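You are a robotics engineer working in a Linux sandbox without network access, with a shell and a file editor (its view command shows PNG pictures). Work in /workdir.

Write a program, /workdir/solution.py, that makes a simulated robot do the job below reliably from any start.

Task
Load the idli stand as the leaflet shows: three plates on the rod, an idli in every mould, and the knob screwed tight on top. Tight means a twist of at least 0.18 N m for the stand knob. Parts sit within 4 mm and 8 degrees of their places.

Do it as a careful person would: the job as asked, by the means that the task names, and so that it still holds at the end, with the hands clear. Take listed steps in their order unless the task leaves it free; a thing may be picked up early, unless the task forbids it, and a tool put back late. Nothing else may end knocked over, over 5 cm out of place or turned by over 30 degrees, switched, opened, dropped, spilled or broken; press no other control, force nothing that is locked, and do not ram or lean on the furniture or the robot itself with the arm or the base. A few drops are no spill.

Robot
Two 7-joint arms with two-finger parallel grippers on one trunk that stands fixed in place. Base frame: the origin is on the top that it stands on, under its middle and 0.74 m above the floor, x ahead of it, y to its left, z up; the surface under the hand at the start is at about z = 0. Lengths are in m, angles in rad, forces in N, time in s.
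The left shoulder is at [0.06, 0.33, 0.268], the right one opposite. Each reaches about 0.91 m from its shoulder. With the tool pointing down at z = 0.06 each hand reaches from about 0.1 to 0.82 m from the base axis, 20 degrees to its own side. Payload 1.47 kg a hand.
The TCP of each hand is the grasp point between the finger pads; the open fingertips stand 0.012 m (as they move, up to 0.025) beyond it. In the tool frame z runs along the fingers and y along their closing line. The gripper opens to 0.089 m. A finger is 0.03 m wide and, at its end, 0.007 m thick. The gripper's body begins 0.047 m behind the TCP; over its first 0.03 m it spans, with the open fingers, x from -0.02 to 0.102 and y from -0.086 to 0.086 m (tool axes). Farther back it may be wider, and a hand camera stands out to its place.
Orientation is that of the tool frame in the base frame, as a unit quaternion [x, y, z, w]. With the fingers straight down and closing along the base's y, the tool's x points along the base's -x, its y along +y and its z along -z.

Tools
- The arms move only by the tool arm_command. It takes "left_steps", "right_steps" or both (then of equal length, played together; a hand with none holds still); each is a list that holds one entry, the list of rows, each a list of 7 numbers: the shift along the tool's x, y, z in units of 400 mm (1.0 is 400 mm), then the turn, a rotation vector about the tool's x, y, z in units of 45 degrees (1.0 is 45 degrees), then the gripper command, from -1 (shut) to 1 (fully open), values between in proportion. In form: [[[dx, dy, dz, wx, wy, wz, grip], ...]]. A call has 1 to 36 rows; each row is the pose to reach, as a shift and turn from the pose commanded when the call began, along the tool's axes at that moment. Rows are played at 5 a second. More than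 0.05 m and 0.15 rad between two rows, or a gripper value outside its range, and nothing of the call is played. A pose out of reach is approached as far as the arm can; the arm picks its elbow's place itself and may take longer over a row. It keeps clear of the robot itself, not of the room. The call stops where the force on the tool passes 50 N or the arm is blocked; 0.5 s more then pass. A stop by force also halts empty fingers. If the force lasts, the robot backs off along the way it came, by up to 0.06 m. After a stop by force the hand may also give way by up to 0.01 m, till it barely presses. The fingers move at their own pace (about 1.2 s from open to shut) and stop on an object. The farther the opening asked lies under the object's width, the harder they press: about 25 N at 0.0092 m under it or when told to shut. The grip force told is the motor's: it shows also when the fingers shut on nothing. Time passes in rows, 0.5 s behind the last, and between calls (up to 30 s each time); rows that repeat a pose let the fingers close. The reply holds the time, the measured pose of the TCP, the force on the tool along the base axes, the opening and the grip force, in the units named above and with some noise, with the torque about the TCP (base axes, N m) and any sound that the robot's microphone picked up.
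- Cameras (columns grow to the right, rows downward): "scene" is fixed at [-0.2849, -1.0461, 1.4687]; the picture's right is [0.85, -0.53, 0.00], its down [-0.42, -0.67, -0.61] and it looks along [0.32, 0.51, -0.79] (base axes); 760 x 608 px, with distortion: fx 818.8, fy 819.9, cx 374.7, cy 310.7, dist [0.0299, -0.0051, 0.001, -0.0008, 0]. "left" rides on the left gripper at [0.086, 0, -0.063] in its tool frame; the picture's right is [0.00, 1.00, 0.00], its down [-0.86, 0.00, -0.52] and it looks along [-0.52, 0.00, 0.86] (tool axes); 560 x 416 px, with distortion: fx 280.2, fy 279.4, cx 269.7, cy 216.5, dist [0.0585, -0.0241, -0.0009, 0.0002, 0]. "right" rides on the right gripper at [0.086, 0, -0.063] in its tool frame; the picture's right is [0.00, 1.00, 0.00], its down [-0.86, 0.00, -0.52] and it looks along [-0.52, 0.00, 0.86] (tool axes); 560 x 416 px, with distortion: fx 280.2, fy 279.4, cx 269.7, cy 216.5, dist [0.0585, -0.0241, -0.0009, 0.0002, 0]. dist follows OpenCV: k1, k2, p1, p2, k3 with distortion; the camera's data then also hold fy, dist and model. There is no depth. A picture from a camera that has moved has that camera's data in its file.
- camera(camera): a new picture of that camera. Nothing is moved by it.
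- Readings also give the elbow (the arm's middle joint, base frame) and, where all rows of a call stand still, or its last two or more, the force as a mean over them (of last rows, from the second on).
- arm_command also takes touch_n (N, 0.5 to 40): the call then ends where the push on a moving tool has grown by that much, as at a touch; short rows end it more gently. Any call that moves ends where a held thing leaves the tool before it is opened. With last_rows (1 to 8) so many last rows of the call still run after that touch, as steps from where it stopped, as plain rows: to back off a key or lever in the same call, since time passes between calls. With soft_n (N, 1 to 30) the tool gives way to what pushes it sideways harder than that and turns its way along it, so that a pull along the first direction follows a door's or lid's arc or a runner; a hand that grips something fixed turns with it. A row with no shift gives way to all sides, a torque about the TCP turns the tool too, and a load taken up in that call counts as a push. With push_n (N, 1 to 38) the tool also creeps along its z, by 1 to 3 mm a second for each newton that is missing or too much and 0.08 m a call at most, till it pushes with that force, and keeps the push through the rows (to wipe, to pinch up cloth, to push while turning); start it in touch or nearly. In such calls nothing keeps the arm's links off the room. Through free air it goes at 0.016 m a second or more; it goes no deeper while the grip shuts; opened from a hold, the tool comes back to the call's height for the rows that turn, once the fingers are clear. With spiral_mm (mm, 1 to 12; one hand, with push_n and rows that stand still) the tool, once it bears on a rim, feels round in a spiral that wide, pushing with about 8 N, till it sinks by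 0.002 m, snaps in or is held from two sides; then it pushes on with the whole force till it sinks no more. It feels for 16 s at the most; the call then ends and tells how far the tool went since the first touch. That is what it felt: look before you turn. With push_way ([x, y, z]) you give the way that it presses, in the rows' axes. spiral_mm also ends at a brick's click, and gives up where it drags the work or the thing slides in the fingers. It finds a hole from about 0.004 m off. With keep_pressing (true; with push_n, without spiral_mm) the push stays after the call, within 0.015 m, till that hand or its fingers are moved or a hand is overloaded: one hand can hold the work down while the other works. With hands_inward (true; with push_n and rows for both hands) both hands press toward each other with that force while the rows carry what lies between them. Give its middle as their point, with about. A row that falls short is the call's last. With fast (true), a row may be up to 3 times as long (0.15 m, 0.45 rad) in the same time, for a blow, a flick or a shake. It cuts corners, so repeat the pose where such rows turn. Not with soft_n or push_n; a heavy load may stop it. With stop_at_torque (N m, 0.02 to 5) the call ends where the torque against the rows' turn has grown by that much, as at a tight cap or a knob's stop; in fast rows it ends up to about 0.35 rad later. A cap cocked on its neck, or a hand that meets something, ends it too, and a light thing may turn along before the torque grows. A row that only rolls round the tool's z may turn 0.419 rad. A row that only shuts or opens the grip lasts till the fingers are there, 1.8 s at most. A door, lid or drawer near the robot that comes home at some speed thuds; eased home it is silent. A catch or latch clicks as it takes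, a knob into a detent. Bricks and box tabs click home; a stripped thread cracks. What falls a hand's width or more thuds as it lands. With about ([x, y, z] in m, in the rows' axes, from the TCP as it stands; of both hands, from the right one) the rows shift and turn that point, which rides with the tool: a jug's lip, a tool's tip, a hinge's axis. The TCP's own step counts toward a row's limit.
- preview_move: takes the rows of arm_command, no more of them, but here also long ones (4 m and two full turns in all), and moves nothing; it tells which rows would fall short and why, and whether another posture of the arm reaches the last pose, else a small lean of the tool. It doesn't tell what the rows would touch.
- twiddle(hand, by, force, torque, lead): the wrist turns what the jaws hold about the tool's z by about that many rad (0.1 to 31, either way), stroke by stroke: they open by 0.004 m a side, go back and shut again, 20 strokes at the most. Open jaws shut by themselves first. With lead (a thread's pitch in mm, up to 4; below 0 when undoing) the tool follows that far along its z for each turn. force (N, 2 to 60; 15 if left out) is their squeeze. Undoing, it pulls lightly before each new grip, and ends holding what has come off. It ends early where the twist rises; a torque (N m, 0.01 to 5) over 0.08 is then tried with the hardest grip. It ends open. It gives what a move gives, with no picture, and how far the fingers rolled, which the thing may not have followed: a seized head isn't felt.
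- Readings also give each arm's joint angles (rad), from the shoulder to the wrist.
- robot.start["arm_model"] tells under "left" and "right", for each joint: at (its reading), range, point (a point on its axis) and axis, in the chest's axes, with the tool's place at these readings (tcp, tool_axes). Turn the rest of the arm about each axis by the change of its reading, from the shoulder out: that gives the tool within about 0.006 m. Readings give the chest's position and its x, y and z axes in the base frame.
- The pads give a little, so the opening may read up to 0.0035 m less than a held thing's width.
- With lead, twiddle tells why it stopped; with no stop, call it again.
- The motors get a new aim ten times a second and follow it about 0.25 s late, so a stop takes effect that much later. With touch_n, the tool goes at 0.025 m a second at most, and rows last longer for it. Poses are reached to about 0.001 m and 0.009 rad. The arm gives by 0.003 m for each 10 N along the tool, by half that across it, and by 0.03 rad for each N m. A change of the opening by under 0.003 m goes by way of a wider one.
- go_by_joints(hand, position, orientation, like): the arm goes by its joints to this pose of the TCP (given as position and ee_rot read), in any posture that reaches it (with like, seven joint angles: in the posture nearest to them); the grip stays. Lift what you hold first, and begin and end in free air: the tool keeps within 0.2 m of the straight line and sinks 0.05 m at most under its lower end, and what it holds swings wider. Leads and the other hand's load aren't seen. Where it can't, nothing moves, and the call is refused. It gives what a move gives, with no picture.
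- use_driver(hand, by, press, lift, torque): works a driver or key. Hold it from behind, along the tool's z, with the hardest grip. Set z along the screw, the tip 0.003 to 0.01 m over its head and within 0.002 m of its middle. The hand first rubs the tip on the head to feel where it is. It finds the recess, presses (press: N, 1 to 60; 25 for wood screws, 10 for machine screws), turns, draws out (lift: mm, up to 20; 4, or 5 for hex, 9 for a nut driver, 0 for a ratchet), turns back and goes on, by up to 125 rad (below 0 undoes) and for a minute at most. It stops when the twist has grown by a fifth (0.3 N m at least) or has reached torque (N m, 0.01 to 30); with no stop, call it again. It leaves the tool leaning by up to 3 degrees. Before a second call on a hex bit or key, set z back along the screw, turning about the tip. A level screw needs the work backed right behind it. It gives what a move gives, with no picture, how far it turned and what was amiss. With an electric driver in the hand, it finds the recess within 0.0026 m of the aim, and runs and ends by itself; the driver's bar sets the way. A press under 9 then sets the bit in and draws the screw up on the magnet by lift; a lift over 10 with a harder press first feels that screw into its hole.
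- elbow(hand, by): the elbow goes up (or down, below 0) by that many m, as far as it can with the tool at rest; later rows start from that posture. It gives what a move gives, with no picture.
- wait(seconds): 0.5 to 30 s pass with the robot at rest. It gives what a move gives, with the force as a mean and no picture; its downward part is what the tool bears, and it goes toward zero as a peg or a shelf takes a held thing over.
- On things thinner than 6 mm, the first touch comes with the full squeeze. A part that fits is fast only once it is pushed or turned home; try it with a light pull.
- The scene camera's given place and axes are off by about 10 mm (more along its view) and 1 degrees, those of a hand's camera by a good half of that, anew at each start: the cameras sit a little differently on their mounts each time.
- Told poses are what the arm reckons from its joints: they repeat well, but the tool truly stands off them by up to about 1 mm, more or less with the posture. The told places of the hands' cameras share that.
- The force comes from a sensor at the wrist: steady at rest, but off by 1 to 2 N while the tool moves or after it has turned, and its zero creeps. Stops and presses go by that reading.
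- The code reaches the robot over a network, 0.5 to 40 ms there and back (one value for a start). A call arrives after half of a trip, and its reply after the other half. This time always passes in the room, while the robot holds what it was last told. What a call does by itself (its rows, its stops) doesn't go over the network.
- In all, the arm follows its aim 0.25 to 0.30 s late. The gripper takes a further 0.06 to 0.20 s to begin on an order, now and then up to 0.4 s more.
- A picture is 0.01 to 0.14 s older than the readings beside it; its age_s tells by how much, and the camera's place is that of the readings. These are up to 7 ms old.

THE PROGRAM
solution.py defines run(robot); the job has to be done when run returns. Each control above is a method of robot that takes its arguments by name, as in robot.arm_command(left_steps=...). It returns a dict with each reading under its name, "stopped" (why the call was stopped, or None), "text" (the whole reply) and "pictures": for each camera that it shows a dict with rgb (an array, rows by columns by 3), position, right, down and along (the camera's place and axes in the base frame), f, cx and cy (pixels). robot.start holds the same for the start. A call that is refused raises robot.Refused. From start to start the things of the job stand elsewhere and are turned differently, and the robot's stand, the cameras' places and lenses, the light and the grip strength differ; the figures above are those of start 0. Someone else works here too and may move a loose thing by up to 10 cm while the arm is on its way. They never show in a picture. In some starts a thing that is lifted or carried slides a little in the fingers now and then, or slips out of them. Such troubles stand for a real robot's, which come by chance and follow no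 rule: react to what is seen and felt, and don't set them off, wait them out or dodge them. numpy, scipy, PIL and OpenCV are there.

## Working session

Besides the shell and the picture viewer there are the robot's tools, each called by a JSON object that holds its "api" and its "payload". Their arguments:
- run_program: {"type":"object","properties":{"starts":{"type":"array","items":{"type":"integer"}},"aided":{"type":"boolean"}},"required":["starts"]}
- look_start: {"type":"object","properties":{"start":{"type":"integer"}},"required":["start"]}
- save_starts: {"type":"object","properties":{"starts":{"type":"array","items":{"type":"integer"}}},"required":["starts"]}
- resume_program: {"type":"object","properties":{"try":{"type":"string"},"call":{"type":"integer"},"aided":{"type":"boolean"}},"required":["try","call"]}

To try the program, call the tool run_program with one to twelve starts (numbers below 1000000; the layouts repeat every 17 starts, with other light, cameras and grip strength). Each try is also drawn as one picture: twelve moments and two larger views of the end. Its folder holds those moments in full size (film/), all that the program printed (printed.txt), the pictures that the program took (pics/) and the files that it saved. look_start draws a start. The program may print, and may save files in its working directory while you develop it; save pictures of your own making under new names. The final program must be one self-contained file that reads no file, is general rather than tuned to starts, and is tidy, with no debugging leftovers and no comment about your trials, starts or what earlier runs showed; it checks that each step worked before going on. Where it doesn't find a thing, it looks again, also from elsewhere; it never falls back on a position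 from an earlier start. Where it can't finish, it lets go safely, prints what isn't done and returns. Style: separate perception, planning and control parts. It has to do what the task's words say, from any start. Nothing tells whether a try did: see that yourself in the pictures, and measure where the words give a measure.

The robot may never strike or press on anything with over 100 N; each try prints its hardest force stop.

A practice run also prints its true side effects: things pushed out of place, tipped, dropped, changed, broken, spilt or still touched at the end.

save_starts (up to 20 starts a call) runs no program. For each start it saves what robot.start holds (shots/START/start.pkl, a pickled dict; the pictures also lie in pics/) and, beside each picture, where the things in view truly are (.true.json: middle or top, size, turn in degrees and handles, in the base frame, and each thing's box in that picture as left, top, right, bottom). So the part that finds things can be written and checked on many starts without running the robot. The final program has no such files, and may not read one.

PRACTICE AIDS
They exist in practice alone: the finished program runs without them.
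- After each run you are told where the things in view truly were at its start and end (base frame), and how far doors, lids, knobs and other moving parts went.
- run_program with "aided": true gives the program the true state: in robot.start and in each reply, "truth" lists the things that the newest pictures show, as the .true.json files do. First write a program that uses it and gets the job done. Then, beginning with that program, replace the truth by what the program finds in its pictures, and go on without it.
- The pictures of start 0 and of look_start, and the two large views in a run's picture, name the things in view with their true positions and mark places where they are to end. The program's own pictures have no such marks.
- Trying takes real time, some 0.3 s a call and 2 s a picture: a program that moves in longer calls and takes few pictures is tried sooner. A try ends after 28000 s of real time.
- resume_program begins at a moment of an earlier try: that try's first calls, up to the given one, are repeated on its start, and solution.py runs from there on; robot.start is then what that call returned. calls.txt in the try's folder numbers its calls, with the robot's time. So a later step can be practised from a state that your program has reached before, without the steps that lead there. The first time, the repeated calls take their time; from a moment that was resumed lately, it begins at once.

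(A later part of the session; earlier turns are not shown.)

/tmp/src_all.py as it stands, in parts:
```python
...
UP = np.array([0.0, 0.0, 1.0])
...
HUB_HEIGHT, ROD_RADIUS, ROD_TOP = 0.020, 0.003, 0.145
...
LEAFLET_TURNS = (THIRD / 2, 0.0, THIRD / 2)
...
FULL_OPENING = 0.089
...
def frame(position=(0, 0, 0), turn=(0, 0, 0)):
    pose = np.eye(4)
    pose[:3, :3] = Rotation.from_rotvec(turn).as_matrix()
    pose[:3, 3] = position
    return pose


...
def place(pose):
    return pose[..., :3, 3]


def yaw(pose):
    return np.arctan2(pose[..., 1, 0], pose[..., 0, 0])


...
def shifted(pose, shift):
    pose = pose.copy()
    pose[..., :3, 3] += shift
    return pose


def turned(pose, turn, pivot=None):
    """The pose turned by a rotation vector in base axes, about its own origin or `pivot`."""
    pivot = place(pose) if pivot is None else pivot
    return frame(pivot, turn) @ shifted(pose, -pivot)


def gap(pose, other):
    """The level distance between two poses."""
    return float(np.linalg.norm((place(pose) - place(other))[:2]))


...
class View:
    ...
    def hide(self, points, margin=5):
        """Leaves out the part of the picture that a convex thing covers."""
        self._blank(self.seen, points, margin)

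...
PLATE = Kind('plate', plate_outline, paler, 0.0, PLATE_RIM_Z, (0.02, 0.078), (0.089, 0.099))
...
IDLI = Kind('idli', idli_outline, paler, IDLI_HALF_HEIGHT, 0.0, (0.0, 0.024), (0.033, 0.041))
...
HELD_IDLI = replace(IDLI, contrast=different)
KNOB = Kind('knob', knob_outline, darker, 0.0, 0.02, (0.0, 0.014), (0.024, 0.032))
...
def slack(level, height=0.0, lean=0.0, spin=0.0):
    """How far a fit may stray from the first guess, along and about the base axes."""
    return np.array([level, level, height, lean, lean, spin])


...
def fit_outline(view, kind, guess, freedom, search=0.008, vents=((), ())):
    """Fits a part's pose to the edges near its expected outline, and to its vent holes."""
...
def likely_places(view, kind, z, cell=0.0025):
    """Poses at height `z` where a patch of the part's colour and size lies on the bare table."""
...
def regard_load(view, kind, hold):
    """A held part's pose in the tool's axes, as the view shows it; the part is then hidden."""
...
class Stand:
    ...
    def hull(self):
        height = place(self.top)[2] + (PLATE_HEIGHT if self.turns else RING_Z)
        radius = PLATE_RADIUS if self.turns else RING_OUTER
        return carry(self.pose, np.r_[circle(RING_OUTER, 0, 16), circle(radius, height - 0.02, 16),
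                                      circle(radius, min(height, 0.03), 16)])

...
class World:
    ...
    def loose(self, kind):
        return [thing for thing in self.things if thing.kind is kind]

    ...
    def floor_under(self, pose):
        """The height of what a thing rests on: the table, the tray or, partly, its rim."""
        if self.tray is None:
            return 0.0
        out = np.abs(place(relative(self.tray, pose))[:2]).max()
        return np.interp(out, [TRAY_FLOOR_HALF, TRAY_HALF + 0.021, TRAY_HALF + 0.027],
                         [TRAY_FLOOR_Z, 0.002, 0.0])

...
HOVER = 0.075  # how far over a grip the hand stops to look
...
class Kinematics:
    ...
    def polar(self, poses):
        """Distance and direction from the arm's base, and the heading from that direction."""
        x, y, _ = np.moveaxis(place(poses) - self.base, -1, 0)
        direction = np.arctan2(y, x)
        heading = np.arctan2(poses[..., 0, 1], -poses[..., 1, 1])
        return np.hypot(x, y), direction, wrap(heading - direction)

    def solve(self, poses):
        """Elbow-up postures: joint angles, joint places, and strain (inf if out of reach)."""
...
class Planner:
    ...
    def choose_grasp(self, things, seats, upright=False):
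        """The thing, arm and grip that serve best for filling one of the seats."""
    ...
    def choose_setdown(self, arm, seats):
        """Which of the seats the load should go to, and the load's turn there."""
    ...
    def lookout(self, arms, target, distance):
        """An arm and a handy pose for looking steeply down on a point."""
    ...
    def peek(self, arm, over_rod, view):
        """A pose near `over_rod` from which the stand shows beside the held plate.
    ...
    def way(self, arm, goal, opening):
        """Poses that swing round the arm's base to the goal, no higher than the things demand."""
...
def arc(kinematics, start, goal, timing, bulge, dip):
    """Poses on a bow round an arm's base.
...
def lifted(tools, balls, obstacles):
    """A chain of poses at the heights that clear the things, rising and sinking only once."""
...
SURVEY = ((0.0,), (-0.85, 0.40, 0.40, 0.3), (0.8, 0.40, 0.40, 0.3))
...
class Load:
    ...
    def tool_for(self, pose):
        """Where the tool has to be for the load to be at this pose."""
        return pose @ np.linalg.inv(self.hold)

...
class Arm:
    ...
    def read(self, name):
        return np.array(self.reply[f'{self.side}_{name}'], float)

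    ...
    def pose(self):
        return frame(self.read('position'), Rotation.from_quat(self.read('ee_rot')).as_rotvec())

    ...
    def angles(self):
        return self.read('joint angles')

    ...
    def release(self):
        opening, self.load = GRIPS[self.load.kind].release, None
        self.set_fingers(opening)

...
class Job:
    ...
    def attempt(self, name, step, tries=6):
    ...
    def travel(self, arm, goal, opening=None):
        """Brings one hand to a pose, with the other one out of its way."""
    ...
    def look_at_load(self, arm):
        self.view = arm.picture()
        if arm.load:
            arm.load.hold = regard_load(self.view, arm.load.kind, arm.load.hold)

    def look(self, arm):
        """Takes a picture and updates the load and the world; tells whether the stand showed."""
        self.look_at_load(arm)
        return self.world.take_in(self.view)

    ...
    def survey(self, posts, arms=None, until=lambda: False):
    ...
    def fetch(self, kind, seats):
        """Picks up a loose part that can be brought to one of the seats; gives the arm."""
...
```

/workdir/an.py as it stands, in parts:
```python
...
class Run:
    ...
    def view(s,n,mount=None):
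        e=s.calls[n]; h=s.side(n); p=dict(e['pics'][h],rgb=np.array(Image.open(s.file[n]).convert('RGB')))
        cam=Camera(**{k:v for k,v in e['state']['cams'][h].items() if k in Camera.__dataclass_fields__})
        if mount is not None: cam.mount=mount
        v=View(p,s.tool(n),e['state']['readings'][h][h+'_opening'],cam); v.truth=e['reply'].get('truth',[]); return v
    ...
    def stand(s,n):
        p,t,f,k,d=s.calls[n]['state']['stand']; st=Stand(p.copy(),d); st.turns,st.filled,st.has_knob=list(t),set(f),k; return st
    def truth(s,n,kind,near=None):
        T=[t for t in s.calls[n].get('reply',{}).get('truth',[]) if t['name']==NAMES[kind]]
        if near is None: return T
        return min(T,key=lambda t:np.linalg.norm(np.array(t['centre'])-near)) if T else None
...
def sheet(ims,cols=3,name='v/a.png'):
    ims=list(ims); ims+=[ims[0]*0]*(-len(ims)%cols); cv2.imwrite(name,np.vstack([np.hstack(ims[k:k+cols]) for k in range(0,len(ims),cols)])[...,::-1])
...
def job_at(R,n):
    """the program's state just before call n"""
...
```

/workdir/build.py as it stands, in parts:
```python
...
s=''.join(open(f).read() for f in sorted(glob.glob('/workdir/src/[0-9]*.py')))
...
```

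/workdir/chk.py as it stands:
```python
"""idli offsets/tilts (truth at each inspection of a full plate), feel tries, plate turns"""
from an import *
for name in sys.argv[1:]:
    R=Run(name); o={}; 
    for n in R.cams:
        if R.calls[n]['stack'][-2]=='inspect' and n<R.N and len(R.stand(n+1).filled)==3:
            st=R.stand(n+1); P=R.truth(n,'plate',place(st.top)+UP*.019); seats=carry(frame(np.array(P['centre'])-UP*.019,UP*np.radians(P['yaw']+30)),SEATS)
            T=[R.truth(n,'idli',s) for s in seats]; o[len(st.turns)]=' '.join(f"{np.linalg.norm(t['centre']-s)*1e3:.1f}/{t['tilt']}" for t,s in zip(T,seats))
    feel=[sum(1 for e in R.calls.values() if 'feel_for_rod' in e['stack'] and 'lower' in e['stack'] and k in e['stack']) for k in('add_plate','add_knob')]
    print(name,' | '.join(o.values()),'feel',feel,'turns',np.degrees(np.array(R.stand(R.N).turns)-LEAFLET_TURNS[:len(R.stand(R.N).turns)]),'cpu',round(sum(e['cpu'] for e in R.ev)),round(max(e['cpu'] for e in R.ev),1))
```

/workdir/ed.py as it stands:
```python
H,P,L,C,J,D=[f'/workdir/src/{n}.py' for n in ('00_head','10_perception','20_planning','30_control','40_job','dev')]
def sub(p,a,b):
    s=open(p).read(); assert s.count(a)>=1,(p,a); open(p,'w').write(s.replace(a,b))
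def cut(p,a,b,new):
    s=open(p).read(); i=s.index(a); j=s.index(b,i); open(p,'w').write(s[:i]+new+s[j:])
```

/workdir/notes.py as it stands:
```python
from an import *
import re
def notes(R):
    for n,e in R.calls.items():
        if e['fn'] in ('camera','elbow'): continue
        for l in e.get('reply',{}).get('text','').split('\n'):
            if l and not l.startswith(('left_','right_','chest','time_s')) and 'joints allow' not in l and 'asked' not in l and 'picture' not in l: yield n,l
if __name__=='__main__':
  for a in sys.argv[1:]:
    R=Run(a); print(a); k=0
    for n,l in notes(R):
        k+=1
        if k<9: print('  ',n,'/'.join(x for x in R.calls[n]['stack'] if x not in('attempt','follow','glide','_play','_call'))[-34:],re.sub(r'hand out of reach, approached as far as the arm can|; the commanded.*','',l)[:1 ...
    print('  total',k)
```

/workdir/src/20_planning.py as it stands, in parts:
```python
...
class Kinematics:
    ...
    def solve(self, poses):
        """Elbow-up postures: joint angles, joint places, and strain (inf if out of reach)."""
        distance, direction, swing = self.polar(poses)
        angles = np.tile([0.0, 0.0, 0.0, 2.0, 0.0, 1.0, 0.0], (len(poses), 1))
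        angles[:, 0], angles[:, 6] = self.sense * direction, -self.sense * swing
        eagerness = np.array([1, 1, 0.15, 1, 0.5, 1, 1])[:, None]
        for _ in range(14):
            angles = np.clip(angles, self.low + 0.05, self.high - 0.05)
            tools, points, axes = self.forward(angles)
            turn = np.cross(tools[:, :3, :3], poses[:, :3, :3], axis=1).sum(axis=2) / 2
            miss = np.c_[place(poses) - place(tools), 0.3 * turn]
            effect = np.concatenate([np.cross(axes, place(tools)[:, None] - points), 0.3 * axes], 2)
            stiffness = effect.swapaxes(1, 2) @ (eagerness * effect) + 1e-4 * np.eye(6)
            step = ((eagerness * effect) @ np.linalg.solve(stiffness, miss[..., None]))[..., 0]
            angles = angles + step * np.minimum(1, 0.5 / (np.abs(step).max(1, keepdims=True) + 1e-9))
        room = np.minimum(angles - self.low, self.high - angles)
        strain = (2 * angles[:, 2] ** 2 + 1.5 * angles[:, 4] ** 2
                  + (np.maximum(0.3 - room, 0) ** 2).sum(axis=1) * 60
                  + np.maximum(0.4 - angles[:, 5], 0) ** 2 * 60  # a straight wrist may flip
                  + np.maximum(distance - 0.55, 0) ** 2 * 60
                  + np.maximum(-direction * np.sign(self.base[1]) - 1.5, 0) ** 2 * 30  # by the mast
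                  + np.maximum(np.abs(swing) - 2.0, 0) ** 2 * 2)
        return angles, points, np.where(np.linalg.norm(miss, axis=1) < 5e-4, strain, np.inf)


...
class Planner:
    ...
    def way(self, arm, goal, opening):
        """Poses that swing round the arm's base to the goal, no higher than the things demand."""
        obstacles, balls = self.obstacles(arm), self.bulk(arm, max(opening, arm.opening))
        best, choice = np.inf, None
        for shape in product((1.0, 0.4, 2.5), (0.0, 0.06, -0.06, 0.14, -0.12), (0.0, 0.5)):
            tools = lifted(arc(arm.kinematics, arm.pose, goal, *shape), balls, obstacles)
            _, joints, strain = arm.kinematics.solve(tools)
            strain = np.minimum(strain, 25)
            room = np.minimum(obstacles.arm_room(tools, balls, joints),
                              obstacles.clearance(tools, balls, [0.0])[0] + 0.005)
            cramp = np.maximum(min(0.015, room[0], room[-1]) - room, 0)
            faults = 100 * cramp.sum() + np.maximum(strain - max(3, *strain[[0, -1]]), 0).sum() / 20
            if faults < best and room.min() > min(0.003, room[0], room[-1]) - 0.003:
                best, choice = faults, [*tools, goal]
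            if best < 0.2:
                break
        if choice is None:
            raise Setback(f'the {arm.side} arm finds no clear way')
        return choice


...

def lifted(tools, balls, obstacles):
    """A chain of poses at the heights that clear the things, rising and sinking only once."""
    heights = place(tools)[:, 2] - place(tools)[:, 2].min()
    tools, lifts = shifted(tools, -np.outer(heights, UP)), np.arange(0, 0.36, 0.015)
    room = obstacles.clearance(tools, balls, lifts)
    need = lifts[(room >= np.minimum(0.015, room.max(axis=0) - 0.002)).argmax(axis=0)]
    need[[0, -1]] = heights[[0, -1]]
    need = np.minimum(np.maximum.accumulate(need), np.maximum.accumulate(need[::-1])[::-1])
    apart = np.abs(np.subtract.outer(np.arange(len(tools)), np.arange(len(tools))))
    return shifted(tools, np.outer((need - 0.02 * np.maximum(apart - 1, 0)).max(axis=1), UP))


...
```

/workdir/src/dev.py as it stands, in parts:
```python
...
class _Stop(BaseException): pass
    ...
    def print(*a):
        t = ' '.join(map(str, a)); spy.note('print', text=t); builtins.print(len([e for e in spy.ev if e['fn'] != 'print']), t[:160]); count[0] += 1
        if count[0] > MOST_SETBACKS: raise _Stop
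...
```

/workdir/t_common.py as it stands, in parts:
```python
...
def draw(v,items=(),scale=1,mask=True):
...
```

```bash
cd /workdir; python3 chk.py $(ls runs | grep -E "^020") | cut -c1-220; python3 notes.py $(ls runs | grep -E "^020") | cut -c1-260; python3 an.py 020_start131 141 147 j | cut -c1-170; python3 an.py 020_start133 41 45 j | cut -c1-170;  python3 an.py 020_start133 305 342 | cut -c1-110
```

```text
020_start116 0.5/1 0.7/2 1.1/1 | 1.4/0 1.7/3 1.1/0 | 1.7/3 1.5/2 1.2/2 feel [3, 1] turns [0.25 0.03 0.17] cpu 63 2.9
020_start122 0.3/1 1.2/3 0.2/1 | 0.3/0 2.0/2 1.7/1 | 1.6/2 2.0/3 1.4/1 feel [9, 1] turns [-0.24 -0.05  0.12] cpu 86 3.0
020_start126 0.6/1 0.6/1 1.3/2 | 1.5/2 1.4/3 0.9/2 | 2.0/2 1.6/3 1.1/3 feel [4, 1] turns [ 0.31  0.23 -0.23] cpu 75 2.7
020_start130 0.9/2 0.9/2 0.7/1 | 0.8/1 0.6/1 1.3/2 | 1.1/2 0.9/1 0.3/1 feel [3, 5] turns [-0.18  0.44 -0.45] cpu 67 2.8
020_start131 0.6/0 0.7/1 1.0/2 | 1.3/2 2.1/3 1.8/2 | 1.4/2 1.6/1 0.6/1 feel [3, 1] turns [-0.35 -0.26 -0.19] cpu 72 3.3
020_start132 0.8/1 0.3/0 1.2/2 | 0.2/1 1.6/2 0.8/1 | 2.0/3 1.2/1 1.1/2 feel [5, 1] turns [ 0.13 -0.28  0.29] cpu 71 2.2
020_start133 1.0/2 0.3/1 1.4/1 | 0.9/1 1.8/3 2.3/3 | 0.8/1 1.3/3 0.6/1 feel [3, 2] turns [0.22 0.07 0.28] cpu 102 2.9
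020_start134 1.1/1 0.5/1 1.1/1 | 1.4/2 2.1/3 1.0/2 | 1.3/2 0.7/1 0.4/1 feel [3, 1] turns [-0.12  0.17  0.15] cpu 63 2.7
020_start116
  total 0
020_start122
   141 fill_moulds/seat_idli/travel stopped in row 8 (right hand): the held thing left the tool
  total 1
020_start126
  total 0
020_start130
  total 0
020_start131
   145 add_plate/thread_plate/travel right : row 3 (row 3: the arm is stretched; short by 0.02 m and 0.0 rad)
  total 1
020_start132
  total 0
020_start133
   43 add_plate/fetch/travel right : row 7 (row 7: the arm is stretched; short by 0.019 m and 0.052 rad)
  total 1
020_start134
  total 0
141 R take/lower t294 p563.4,89.2,43.6 h150/-31 o39.6 F-0,0,0 Mz0.00 q0.54,1.17,-0.02,0.78,0.48,1.49,-2.21
142 R take/set_fingers t295 p563.4,89.2,43.6 h150/-31 o18.0 F-0,0,0 Mz0.00 q0.54,1.17,-0.02,0.78,0.48,1.49,-2.21
143 R fetch/take t297 p563.4,89.2,84.5 h150/-31 o18.0 F-0,0,-1 Mz0.00 q0.53,1.12,-0.01,0.75,0.47,1.56,-2.17
144 R thread_plate/look_at_load PIC
145 R thread_plate/travel t300 p562.0,87.7,177.6 h150/-31 o18.0 F0,-0,-1 Mz-0.02 q0.51,1.21,0.04,0.35,0.44,1.85,-2.03
146 R travel/_check_arrival t301 p562.0,87.6,177.5 h150/-31 o18.0 F0,-0,-1 Mz-0.03 q0.51,1.18,0.04,0.39,0.44,1.83,-2.04
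   >> plate 2: the right arm fell short of its pose
147 R put_back/travel t302 p523.9,91.5,119.0 h165/-31 o18.0 F0,-0,-1 Mz-0.01 q0.54,1.09,0.10,0.72,0.32,1.71,-2.29
41 R look/look_at_load PIC
42 R fetch/travel t90 p600.6,-128.5,314.2 h109/-28 o40.3 F2,1,4 Mz0.03 q0.24,0.39,-0.09,1.35,0.51,1.51,-1.81
43 R fetch/travel t92 p538.5,78.4,231.7 h156/-31 o40.3 F0,1,1 Mz0.02 q0.49,1.05,0.15,0.47,0.33,1.90,-2.07
44 R travel/_check_arrival t93 p538.5,78.5,232.2 h156/-30 o40.3 F1,1,1 Mz0.03 q0.49,1.09,0.15,0.41,0.33,1.93,-2.06
   >> plate 1: the right arm fell short of its pose
45 R survey/travel t98 p479.8,-331.0,400.1 h-0/-26 o88.8 F3,1,6 Mz-0.25 q-0.02,-0.54,0.01,2.21,0.01,1.02,-0.01
305 R look/look_at_load PIC
306 R park/travel t625 p283.1,-720.2,380.1 h-60/-3 o88.5 F1,-1,-1 Mz0.03
307 L fetch/travel t632 p408.5,-177.4,103.7 h-90/-0 o70.0 F-0,1,-0 Mz0.00
308 L look/look_at_load PIC
309 L fetch/travel t634 p381.7,-131.8,221.1 h-60/-26 o88.8 F0,0,-0 Mz0.00
310 L look/look_at_load PIC
311 L fetch/travel t640 p408.0,-175.5,102.5 h90/-0 o70.0 F-0,1,-0 Mz0.00
312 L look/look_at_load PIC
313 L fetch/travel t643 p406.6,-178.8,227.0 h60/-12 o88.8 F0,0,-1 Mz0.00
314 L look/look_at_load PIC
315 L fetch/travel t646 p408.1,-176.3,103.3 h0/-0 o70.0 F-0,0,-1 Mz0.00
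316 L look/look_at_load PIC
317 L fetch/travel t649 p382.1,-132.3,221.1 h-60/-26 o88.8 F0,0,-1 Mz-0.01
318 L look/look_at_load PIC
319 L fetch/travel t652 p408.1,-169.6,105.1 h-90/-22 o70.0 F-0,0,-0 Mz0.02
320 L look/look_at_load PIC
321 L fetch/travel t655 p381.8,-131.4,220.1 h-60/-26 o88.8 F0,0,-1 Mz0.00
322 L look/look_at_load PIC
323 L park/travel t663 p286.3,719.9,382.3 h60/-3 o88.8 F0,0,-0 Mz0.00
324 L travel/_check_arrival t664 p286.6,719.7,382.0 h60/-3 o88.8 F0,0,-0 Mz0.00
325 R fetch/travel t669 p407.7,-167.1,104.7 h90/30 o69.7 F-0,-1,-2 Mz0.06
326 R look/look_at_load PIC
327 R fetch/travel t672 p371.8,-212.8,220.2 h45/-26 o88.5 F2,-1,-1 Mz0.15
328 R look/look_at_load PIC
329 R fetch/travel t677 p408.5,-169.5,104.9 h-90/-22 o69.7 F1,-2,-2 Mz0.00
330 R travel/raise_elbow t678 p408.3,-169.7,105.1 h-90/-22 o69.7 F1,-1,-2 Mz0.01
331 R look/look_at_load PIC
332 R unfold/rise_to t681 p408.5,-169.6,355.4 h-90/-22 o88.5 F1,-1,-2 Mz-0.01
333 R travel/unfold t684 p509.9,-329.9,450.0 h-0/-57 o88.5 F3,-2,-1 Mz0.28
334 R fetch/travel t688 p407.1,-124.7,221.3 h-90/-26 o88.5 F1,-2,-2 Mz-0.01
335 R travel/raise_elbow t689 p407.6,-125.0,221.4 h-90/-26 o88.5 F1,-2,-2 Mz-0.01
336 R look/look_at_load PIC
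337 R fetch/travel t694 p410.7,-176.1,104.4 h-0/11 o69.7 F1,0,0 Mz-0.01
338 R look/look_at_load PIC
339 R fetch/travel t696 p404.4,-176.0,226.5 h-0/-13 o88.5 F2,-1,-0 Mz0.03
340 R travel/raise_elbow t698 p404.5,-175.8,226.4 h-0/-13 o88.5 F2,-1,0 Mz0.03
341 R look/look_at_load PIC
   >> idli 3 of plate 3: no idli is found where it was seen before
342 R survey/travel t700 p480.0,-329.4,400.1 h-0/-26 o88.5 F2,-1,-0 Mz0.09
```

```bash
cd /workdir && cat > /tmp/a.py <<'E'
from an import *
R=Run('020_start133'); ims=[]
for n in (308,312,316,320,326,338):
    v=R.view(n); j=job_at(R,n); t=R.truth(n,'idli',np.array([.408,-.176,.015])); w=j.world; v.hide(w.stand.hull())
    G=[g for g in likely_places(v,IDLI,IDLI.rest_z) if gap(g,frame(t['centre']))<.03]; it=[]
    print(n,t['centre'],t['tilt'],len(G),end=' ')
    for g in G or [frame([*t['centre'][:2],.0125])]:
        g=shifted(g,UP*w.floor_under(g)); f=fit_outline(v,IDLI,g,slack(.02)); f2=fit_outline(v,IDLI,g,slack(.02,.003)); f3=fit_outline(v,HELD_IDLI,g,slack(.02,.0)); print((place(f.pose)*1e3).round(1),round(f.in_view,2),round(f.match,2),'|',(place(f2.pose)*1e3).round(1),round(f2.match,2),round(f3.match,2),end=''); it.append((IDLI,f))
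    print(); ims.append(draw(v,it))
sheet(ims,3)
E
python3 -c "import sys; sys.path.insert(0,'.'); exec(open('/tmp/a.py').read())"
```

```text
308 [0.408, -0.176, 0.015] 11 1 [ 408.1 -176.8   14.6] 1.0 0.52 | [ 408.1 -175.8   12.6] 0.61 0.56
312 [0.408, -0.176, 0.015] 11 1 [ 408.2 -176.2   14.7] 1.0 0.67 | [ 408.3 -175.7   16.7] 0.7 0.67
316 [0.408, -0.176, 0.015] 11 1 [ 408.5 -177.7   14.6] 1.0 0.52 | [ 410.1 -177.8   16.7] 0.64 0.56
320 [0.408, -0.176, 0.015] 11 1 [ 408.3 -177.2   14.6] 1.0 0.64 | [ 408.3 -176.2   11.7] 0.84 0.62
326 [0.408, -0.176, 0.015] 11 1 [ 408.  -178.7   14.5] 1.0 0.42 | [ 408.  -177.3   15.3] 0.56 0.52
338 [0.408, -0.176, 0.015] 11 1 [ 409.7 -177.7   14.7] 1.0 0.56 | [ 409.7 -177.6   14.7] 0.56 0.55
```

View /workdir/v/a.png

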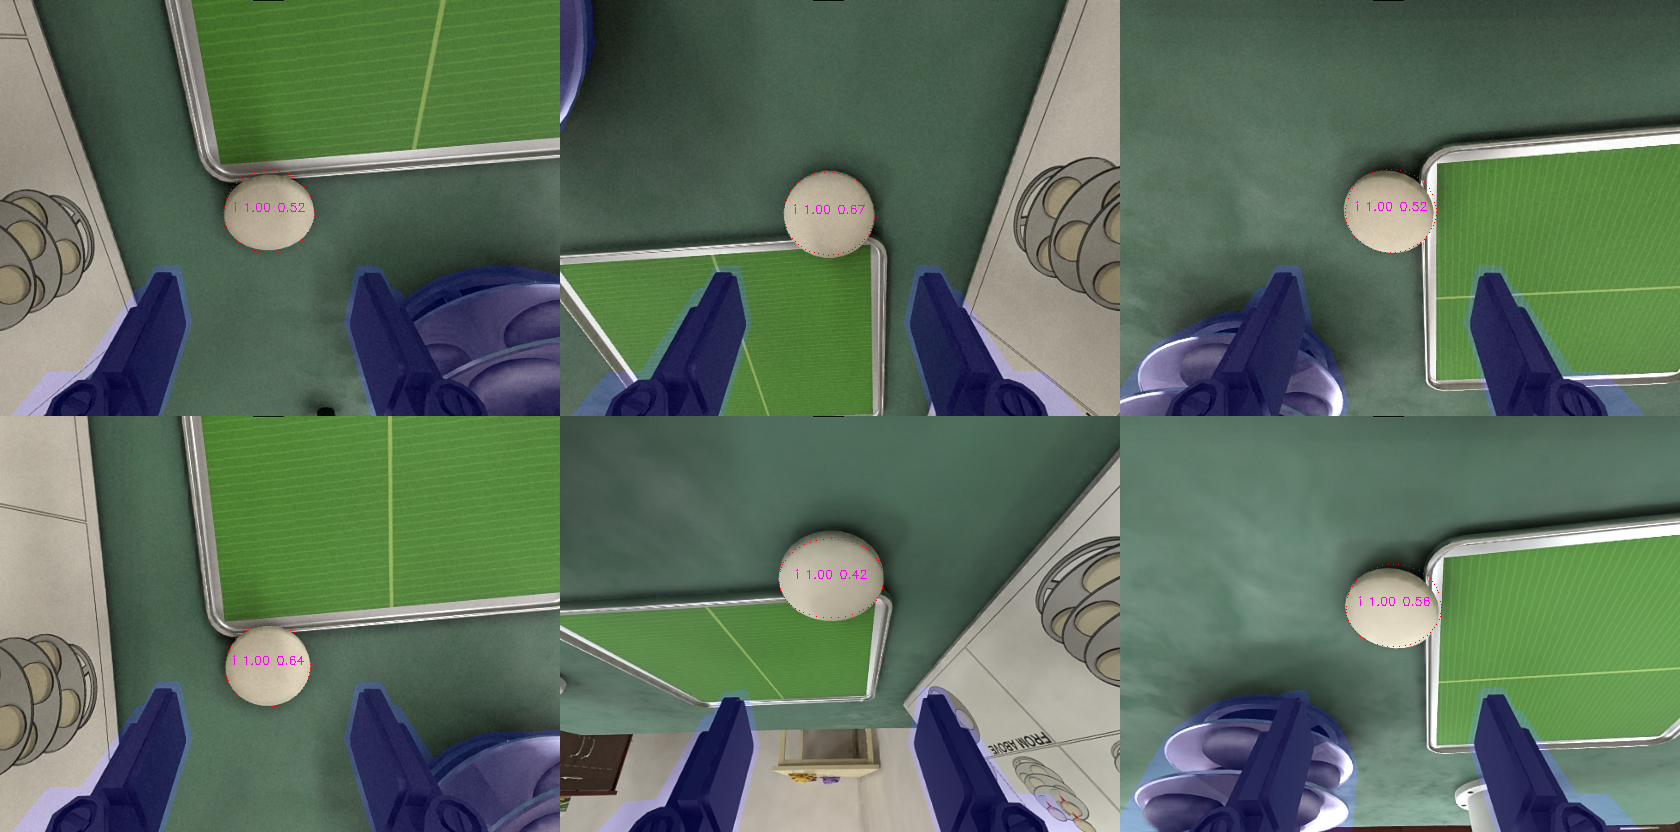

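```bash
cd /workdir && cat build.py; cat t17.py; cat > /tmp/e.py <<'E'
from ed import *
sub(L,"""        for shape in product((1.0, 0.4, 2.5), (0.0, 0.06, -0.06, 0.14, -0.12), (0.0, 0.5)):
            tools = lifted(arc(arm.kinematics, arm.pose, goal, *shape), balls, obstacles)
""","""        for *shape, slope in product((1.0, 0.4, 2.5), (0.0, 0.06, -0.06, 0.14, -0.12), (0.0, 0.5),
                                     (0.02, 0.1)):
            tools = lifted(arc(arm.kinematics, arm.pose, goal, *shape), balls, obstacles, slope)
""")
sub(L,"def lifted(tools, balls, obstacles):","def lifted(tools, balls, obstacles, slope):")
sub(L,"(need - 0.02 * np.maximum(apart - 1, 0))","(need - slope * np.maximum(apart - 1, 0))")
sub(L,"""                  + np.maximum(distance - 0.55, 0) ** 2 * 60
""","""                  + np.maximum(distance - 0.55, 0) ** 2 * 60
                  + np.maximum(1.0 - angles[:, 3], 0) ** 2 * 15  # stretched
""")
E
PYTHONPATH=. python3 /tmp/e.py; cat > /tmp/a.py <<'E'
from an import *
for name,n,m in (('020_start131',145,None),('020_start133',42,43)):
    R=Run(name); j=job_at(R,n); a=j.arms[1]
    if m:
        g=j.planner.choose_grasp([min(j.world.loose(PLATE),key=lambda t:gap(t.pose,frame([.51,.12,0])))],[j.stand.shelf(0,LEAFLET_TURNS[0])]); print(g.arm.side); g=shifted(g.tool,UP*HOVER)
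        print('free choice',place(j.planner.choose_grasp(j.world.loose(PLATE),[j.stand.shelf(0,LEAFLET_TURNS[0])]).tool))
    else:
        shelf=j.stand.shelf(1,LEAFLET_TURNS[1]); _,turn=j.planner.choose_setdown(a,[shelf])
        over=frame(place(j.stand.pose)+UP*(ROD_TOP+.02),UP*(yaw(shelf)+turn)); v=R.view(n-1); regard_load(v,PLATE,a.load.hold); g=j.planner.peek(a,a.load.tool_for(over),v)
    t=time.time(); W=np.array(j.planner.way(a,g,.04)); q,_,s=a.kinematics.solve(W); print(name,time.time()-t); print((place(W)[:,2]*1e3).round()); print(q[:,3].round(1)); print(s.round(1))
E
python3 -c "import sys; sys.path.insert(0,'.'); exec(open('/tmp/a.py').read())"
```

```text
"""build.py [dev] [resume=RUN:CALL] [extra.py]"""
import glob,sys,pickle,base64
s=''.join(open(f).read() for f in sorted(glob.glob('/workdir/src/[0-9]*.py')))
if 'dev' in sys.argv: s+=open('/workdir/src/dev.py').read()
for a in sys.argv[1:]:
    if a.endswith('.py'): s+=open(a).read()
    if a.startswith('resume='):
        r,n=a[7:].split(':'); ev=[e for e in pickle.load(open(f'/workdir/runs/{r}/events.pkl','rb')) if e['fn']!='print']
        s+='RESUME=%r\n'%base64.b64encode(pickle.dumps((pickle.load(open('/workdir/shots/0/start.pkl','rb'))['arm_model'],ev[int(n)]['state'])))
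compile(s,'solution.py','exec'); open('/workdir/solution.py','w').write(s); print(len(s.split('\n')),'lines')
"""phantom / wrong things in the world model"""
from an import *
for name in sys.argv[1:]:
    R=Run(name); seen=set(); o=[]
    for n in R.cams:
        for k,p,d in R.after(n)['things']:
            key=(k,tuple(place(p)))
            if key in seen: continue
            seen.add(key); c=place(p)+UP*{'plate':.019,'idli':0,'knob':.015}[k]
            T=[t for m in range(max(n-40,1),min(n+2,R.N)) for t in R.truth(m,k)]; e=min([np.linalg.norm(t['centre']-c) for t in T]+[1])
            if e>1.5*d+.003:
                last=max(m for m in range(n,R.N) if any((kk,tuple(place(pp)))==key for kk,pp,_ in R.calls[m+1]['state']['things']))
                o.append(f'{n}-{last}:{k}({c[0]:.2f},{c[1]:.2f})e{e*1e3:.0f}d{d*1e3:.0f}')
    print(name,' '.join(o))
020_start131 0.07074332237243652
[209. 229. 250. 264. 264. 264. 264. 264. 250. 234. 229. 229. 229. 229. 229. 229. 229. 229. 229. 229. 229. 229. 229. 229. 229. 229. 229. 229.]
[0.3 0.5 0.4 0.6 0.8 0.9 1.  1.1 1.2 1.4 1.4 1.5 1.6 1.6 1.7 1.7 1.8 1.8 1.9 1.9 2.  2.  2.1 2.1 2.1 2.2 2.2 2.2]
[inf inf inf 2.8 1.  0.4 0.3 0.3 0.3 0.3 0.3 0.3 0.3 0.3 0.3 0.3 0.3 0.3 0.4 0.4 0.4 0.4 0.5 0.5 0.5 0.6 0.6 0.6]
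right
free choice [0.52 0.12 0.04]
020_start133 0.06931328773498535
[401. 401. 381. 361. 341. 321. 313. 313. 313. 313. 313. 313. 313. 313. 313. 313. 313. 313. 313. 313. 313. 313. 313. 313. 313. 313. 313. 313. 313. 313. 313. 313. 313. 313. 298. 278. 258. 238. 218.
 198. 118.]
[2.1 2.1 2.2 2.2 2.2 2.3 2.3 2.3 2.3 2.2 2.2 2.2 2.2 2.1 2.1 2.1 2.1 2.  2.  2.  1.9 1.9 1.8 1.8 1.7 1.7 1.6 1.6 1.5 1.5 1.4 1.3 1.3 1.2 1.1 1.1 1.1 1.  1.  0.9 1. ]
[0.  0.  0.  0.  0.  0.  0.  0.  0.  0.1 0.1 0.1 0.1 0.1 0.2 0.2 0.2 0.2 0.2 0.3 0.3 0.3 0.3 0.3 0.3 0.3 0.4 0.4 0.4 0.4 0.4 0.5 0.5 0.5 0.6 0.6 0.7 0.7 0.8 1.  0.8]
```

```bash
cd /workdir && cat > /tmp/e.py <<'E'
from ed import *
sub(L,"""            _, joints, strain = arm.kinematics.solve(tools)
            strain = np.minimum(strain, 25)
""","""            tools = np.array([arm.pose, *tools, goal])
            _, joints, strain = arm.kinematics.solve(tools)
            strain = np.minimum(strain, 25)
""")
sub(L,"best, choice = faults, [*tools, goal]","best, choice = faults, tools[1:]")
E
PYTHONPATH=. python3 /tmp/e.py; python3 -c "import sys; sys.path.insert(0,'.'); exec(open('/tmp/a.py').read())"
cat > x_drop.py <<'E'

def _drop_test(self):
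    self.attempt('b', self.get_bearings); self.attempt('c', self.calibrate_on_table)
    rng = np.random.default_rng(int(abs(self.stand.pose[0, 3]) * 1e6))
    for kind in (KNOB, PLATE):
        try:
            arm = self.fetch(kind, lambda: [frame(place(self.stand.pose) + UP * (ROD_TOP if kind is KNOB else HUB_HEIGHT))])
            self.look_at_load(arm)
            if kind is KNOB: goal = turned(shifted(arm.pose, UP * 0.13), rng.normal(0, 0.15, 3))
            else:
                idli = min(self.world.loose(IDLI), key=lambda t: abs(arm.kinematics.polar(t.pose)[0] - .42) + (gap(t.pose, self.stand.pose) < .17))
                goal = arm.load.tool_for(frame(place(idli.pose) + [*rng.normal(0, .035, 2), .17], UP * (yaw(arm.pose @ arm.load.hold) - arm.kinematics.polar(arm.pose)[2] + 1.5)))
            self.travel(arm, goal); arm.release()
            for d in (0.3, 0.2):
                self.travel(*self.planner.lookout([arm], place(goal) * [1, 1, 0], d), FULL_OPENING); self.look(arm)
        except Setback as s: print(s)
    self.survey(SURVEY, [self.active])
Job.run = _drop_test
E
python3 build.py dev x_drop.py
```

```text
020_start131 4.620760440826416
[ 84.  84.  84.  84.  84.  84.  84.  94. 114. 130. 130. 145. 145. 145. 160. 174. 174. 174. 174. 190. 190. 190. 190. 190. 190. 190. 190. 190. 190. 190. 190. 190. 190. 205. 205. 205. 205. 205. 205.
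 205. 205. 205. 205. 205. 205. 205. 205. 205. 205. 205. 205. 209. 229. 229. 229.]
[0.8 0.7 0.7 0.7 0.7 0.7 0.7 0.6 0.6 0.6 0.6 0.6 0.7 0.7 0.7 0.7 0.8 0.9 0.9 0.9 1.  1.1 1.1 1.2 1.3 1.3 1.4 1.4 1.5 1.6 1.6 1.7 1.7 1.8 1.8 1.9 1.9 2.  2.  2.1 2.1 2.1 2.2 2.2 2.2 2.2 2.3 2.3 2.3
 2.3 2.3 2.3 2.2 2.2 2.2]
[1.9 2.  2.2 2.4 2.5 2.6 2.6 2.7 3.2 3.6 3.  3.2 2.6 2.  1.9 1.8 1.2 0.8 0.6 0.5 0.4 0.4 0.3 0.3 0.3 0.3 0.3 0.3 0.3 0.3 0.3 0.3 0.3 0.3 0.3 0.4 0.4 0.4 0.4 0.4 0.4 0.4 0.4 0.4 0.4 0.5 0.5 0.5 0.5
 0.5 0.5 0.6 0.6 0.6 0.6]
right
free choice [0.52 0.12 0.04]
020_start133 0.12891674041748047
[401. 401. 381. 361. 341. 321. 313. 313. 313. 313. 313. 313. 313. 313. 313. 313. 313. 313. 313. 313. 313. 313. 313. 313. 313. 313. 313. 313. 313. 313. 313. 313. 313. 313. 298. 278. 258. 238. 218.
 198. 118.]
[2.1 2.1 2.2 2.2 2.2 2.3 2.3 2.3 2.3 2.2 2.2 2.2 2.2 2.1 2.1 2.1 2.1 2.  2.  2.  1.9 1.9 1.8 1.8 1.7 1.7 1.6 1.6 1.5 1.5 1.4 1.3 1.3 1.2 1.1 1.1 1.1 1.  1.  0.9 1. ]
[0.  0.  0.  0.  0.  0.  0.  0.  0.  0.1 0.1 0.1 0.1 0.1 0.2 0.2 0.2 0.2 0.2 0.3 0.3 0.3 0.3 0.3 0.3 0.3 0.4 0.4 0.4 0.4 0.4 0.5 0.5 0.5 0.6 0.6 0.7 0.7 0.8 1.  0.8]
2069 lines
```

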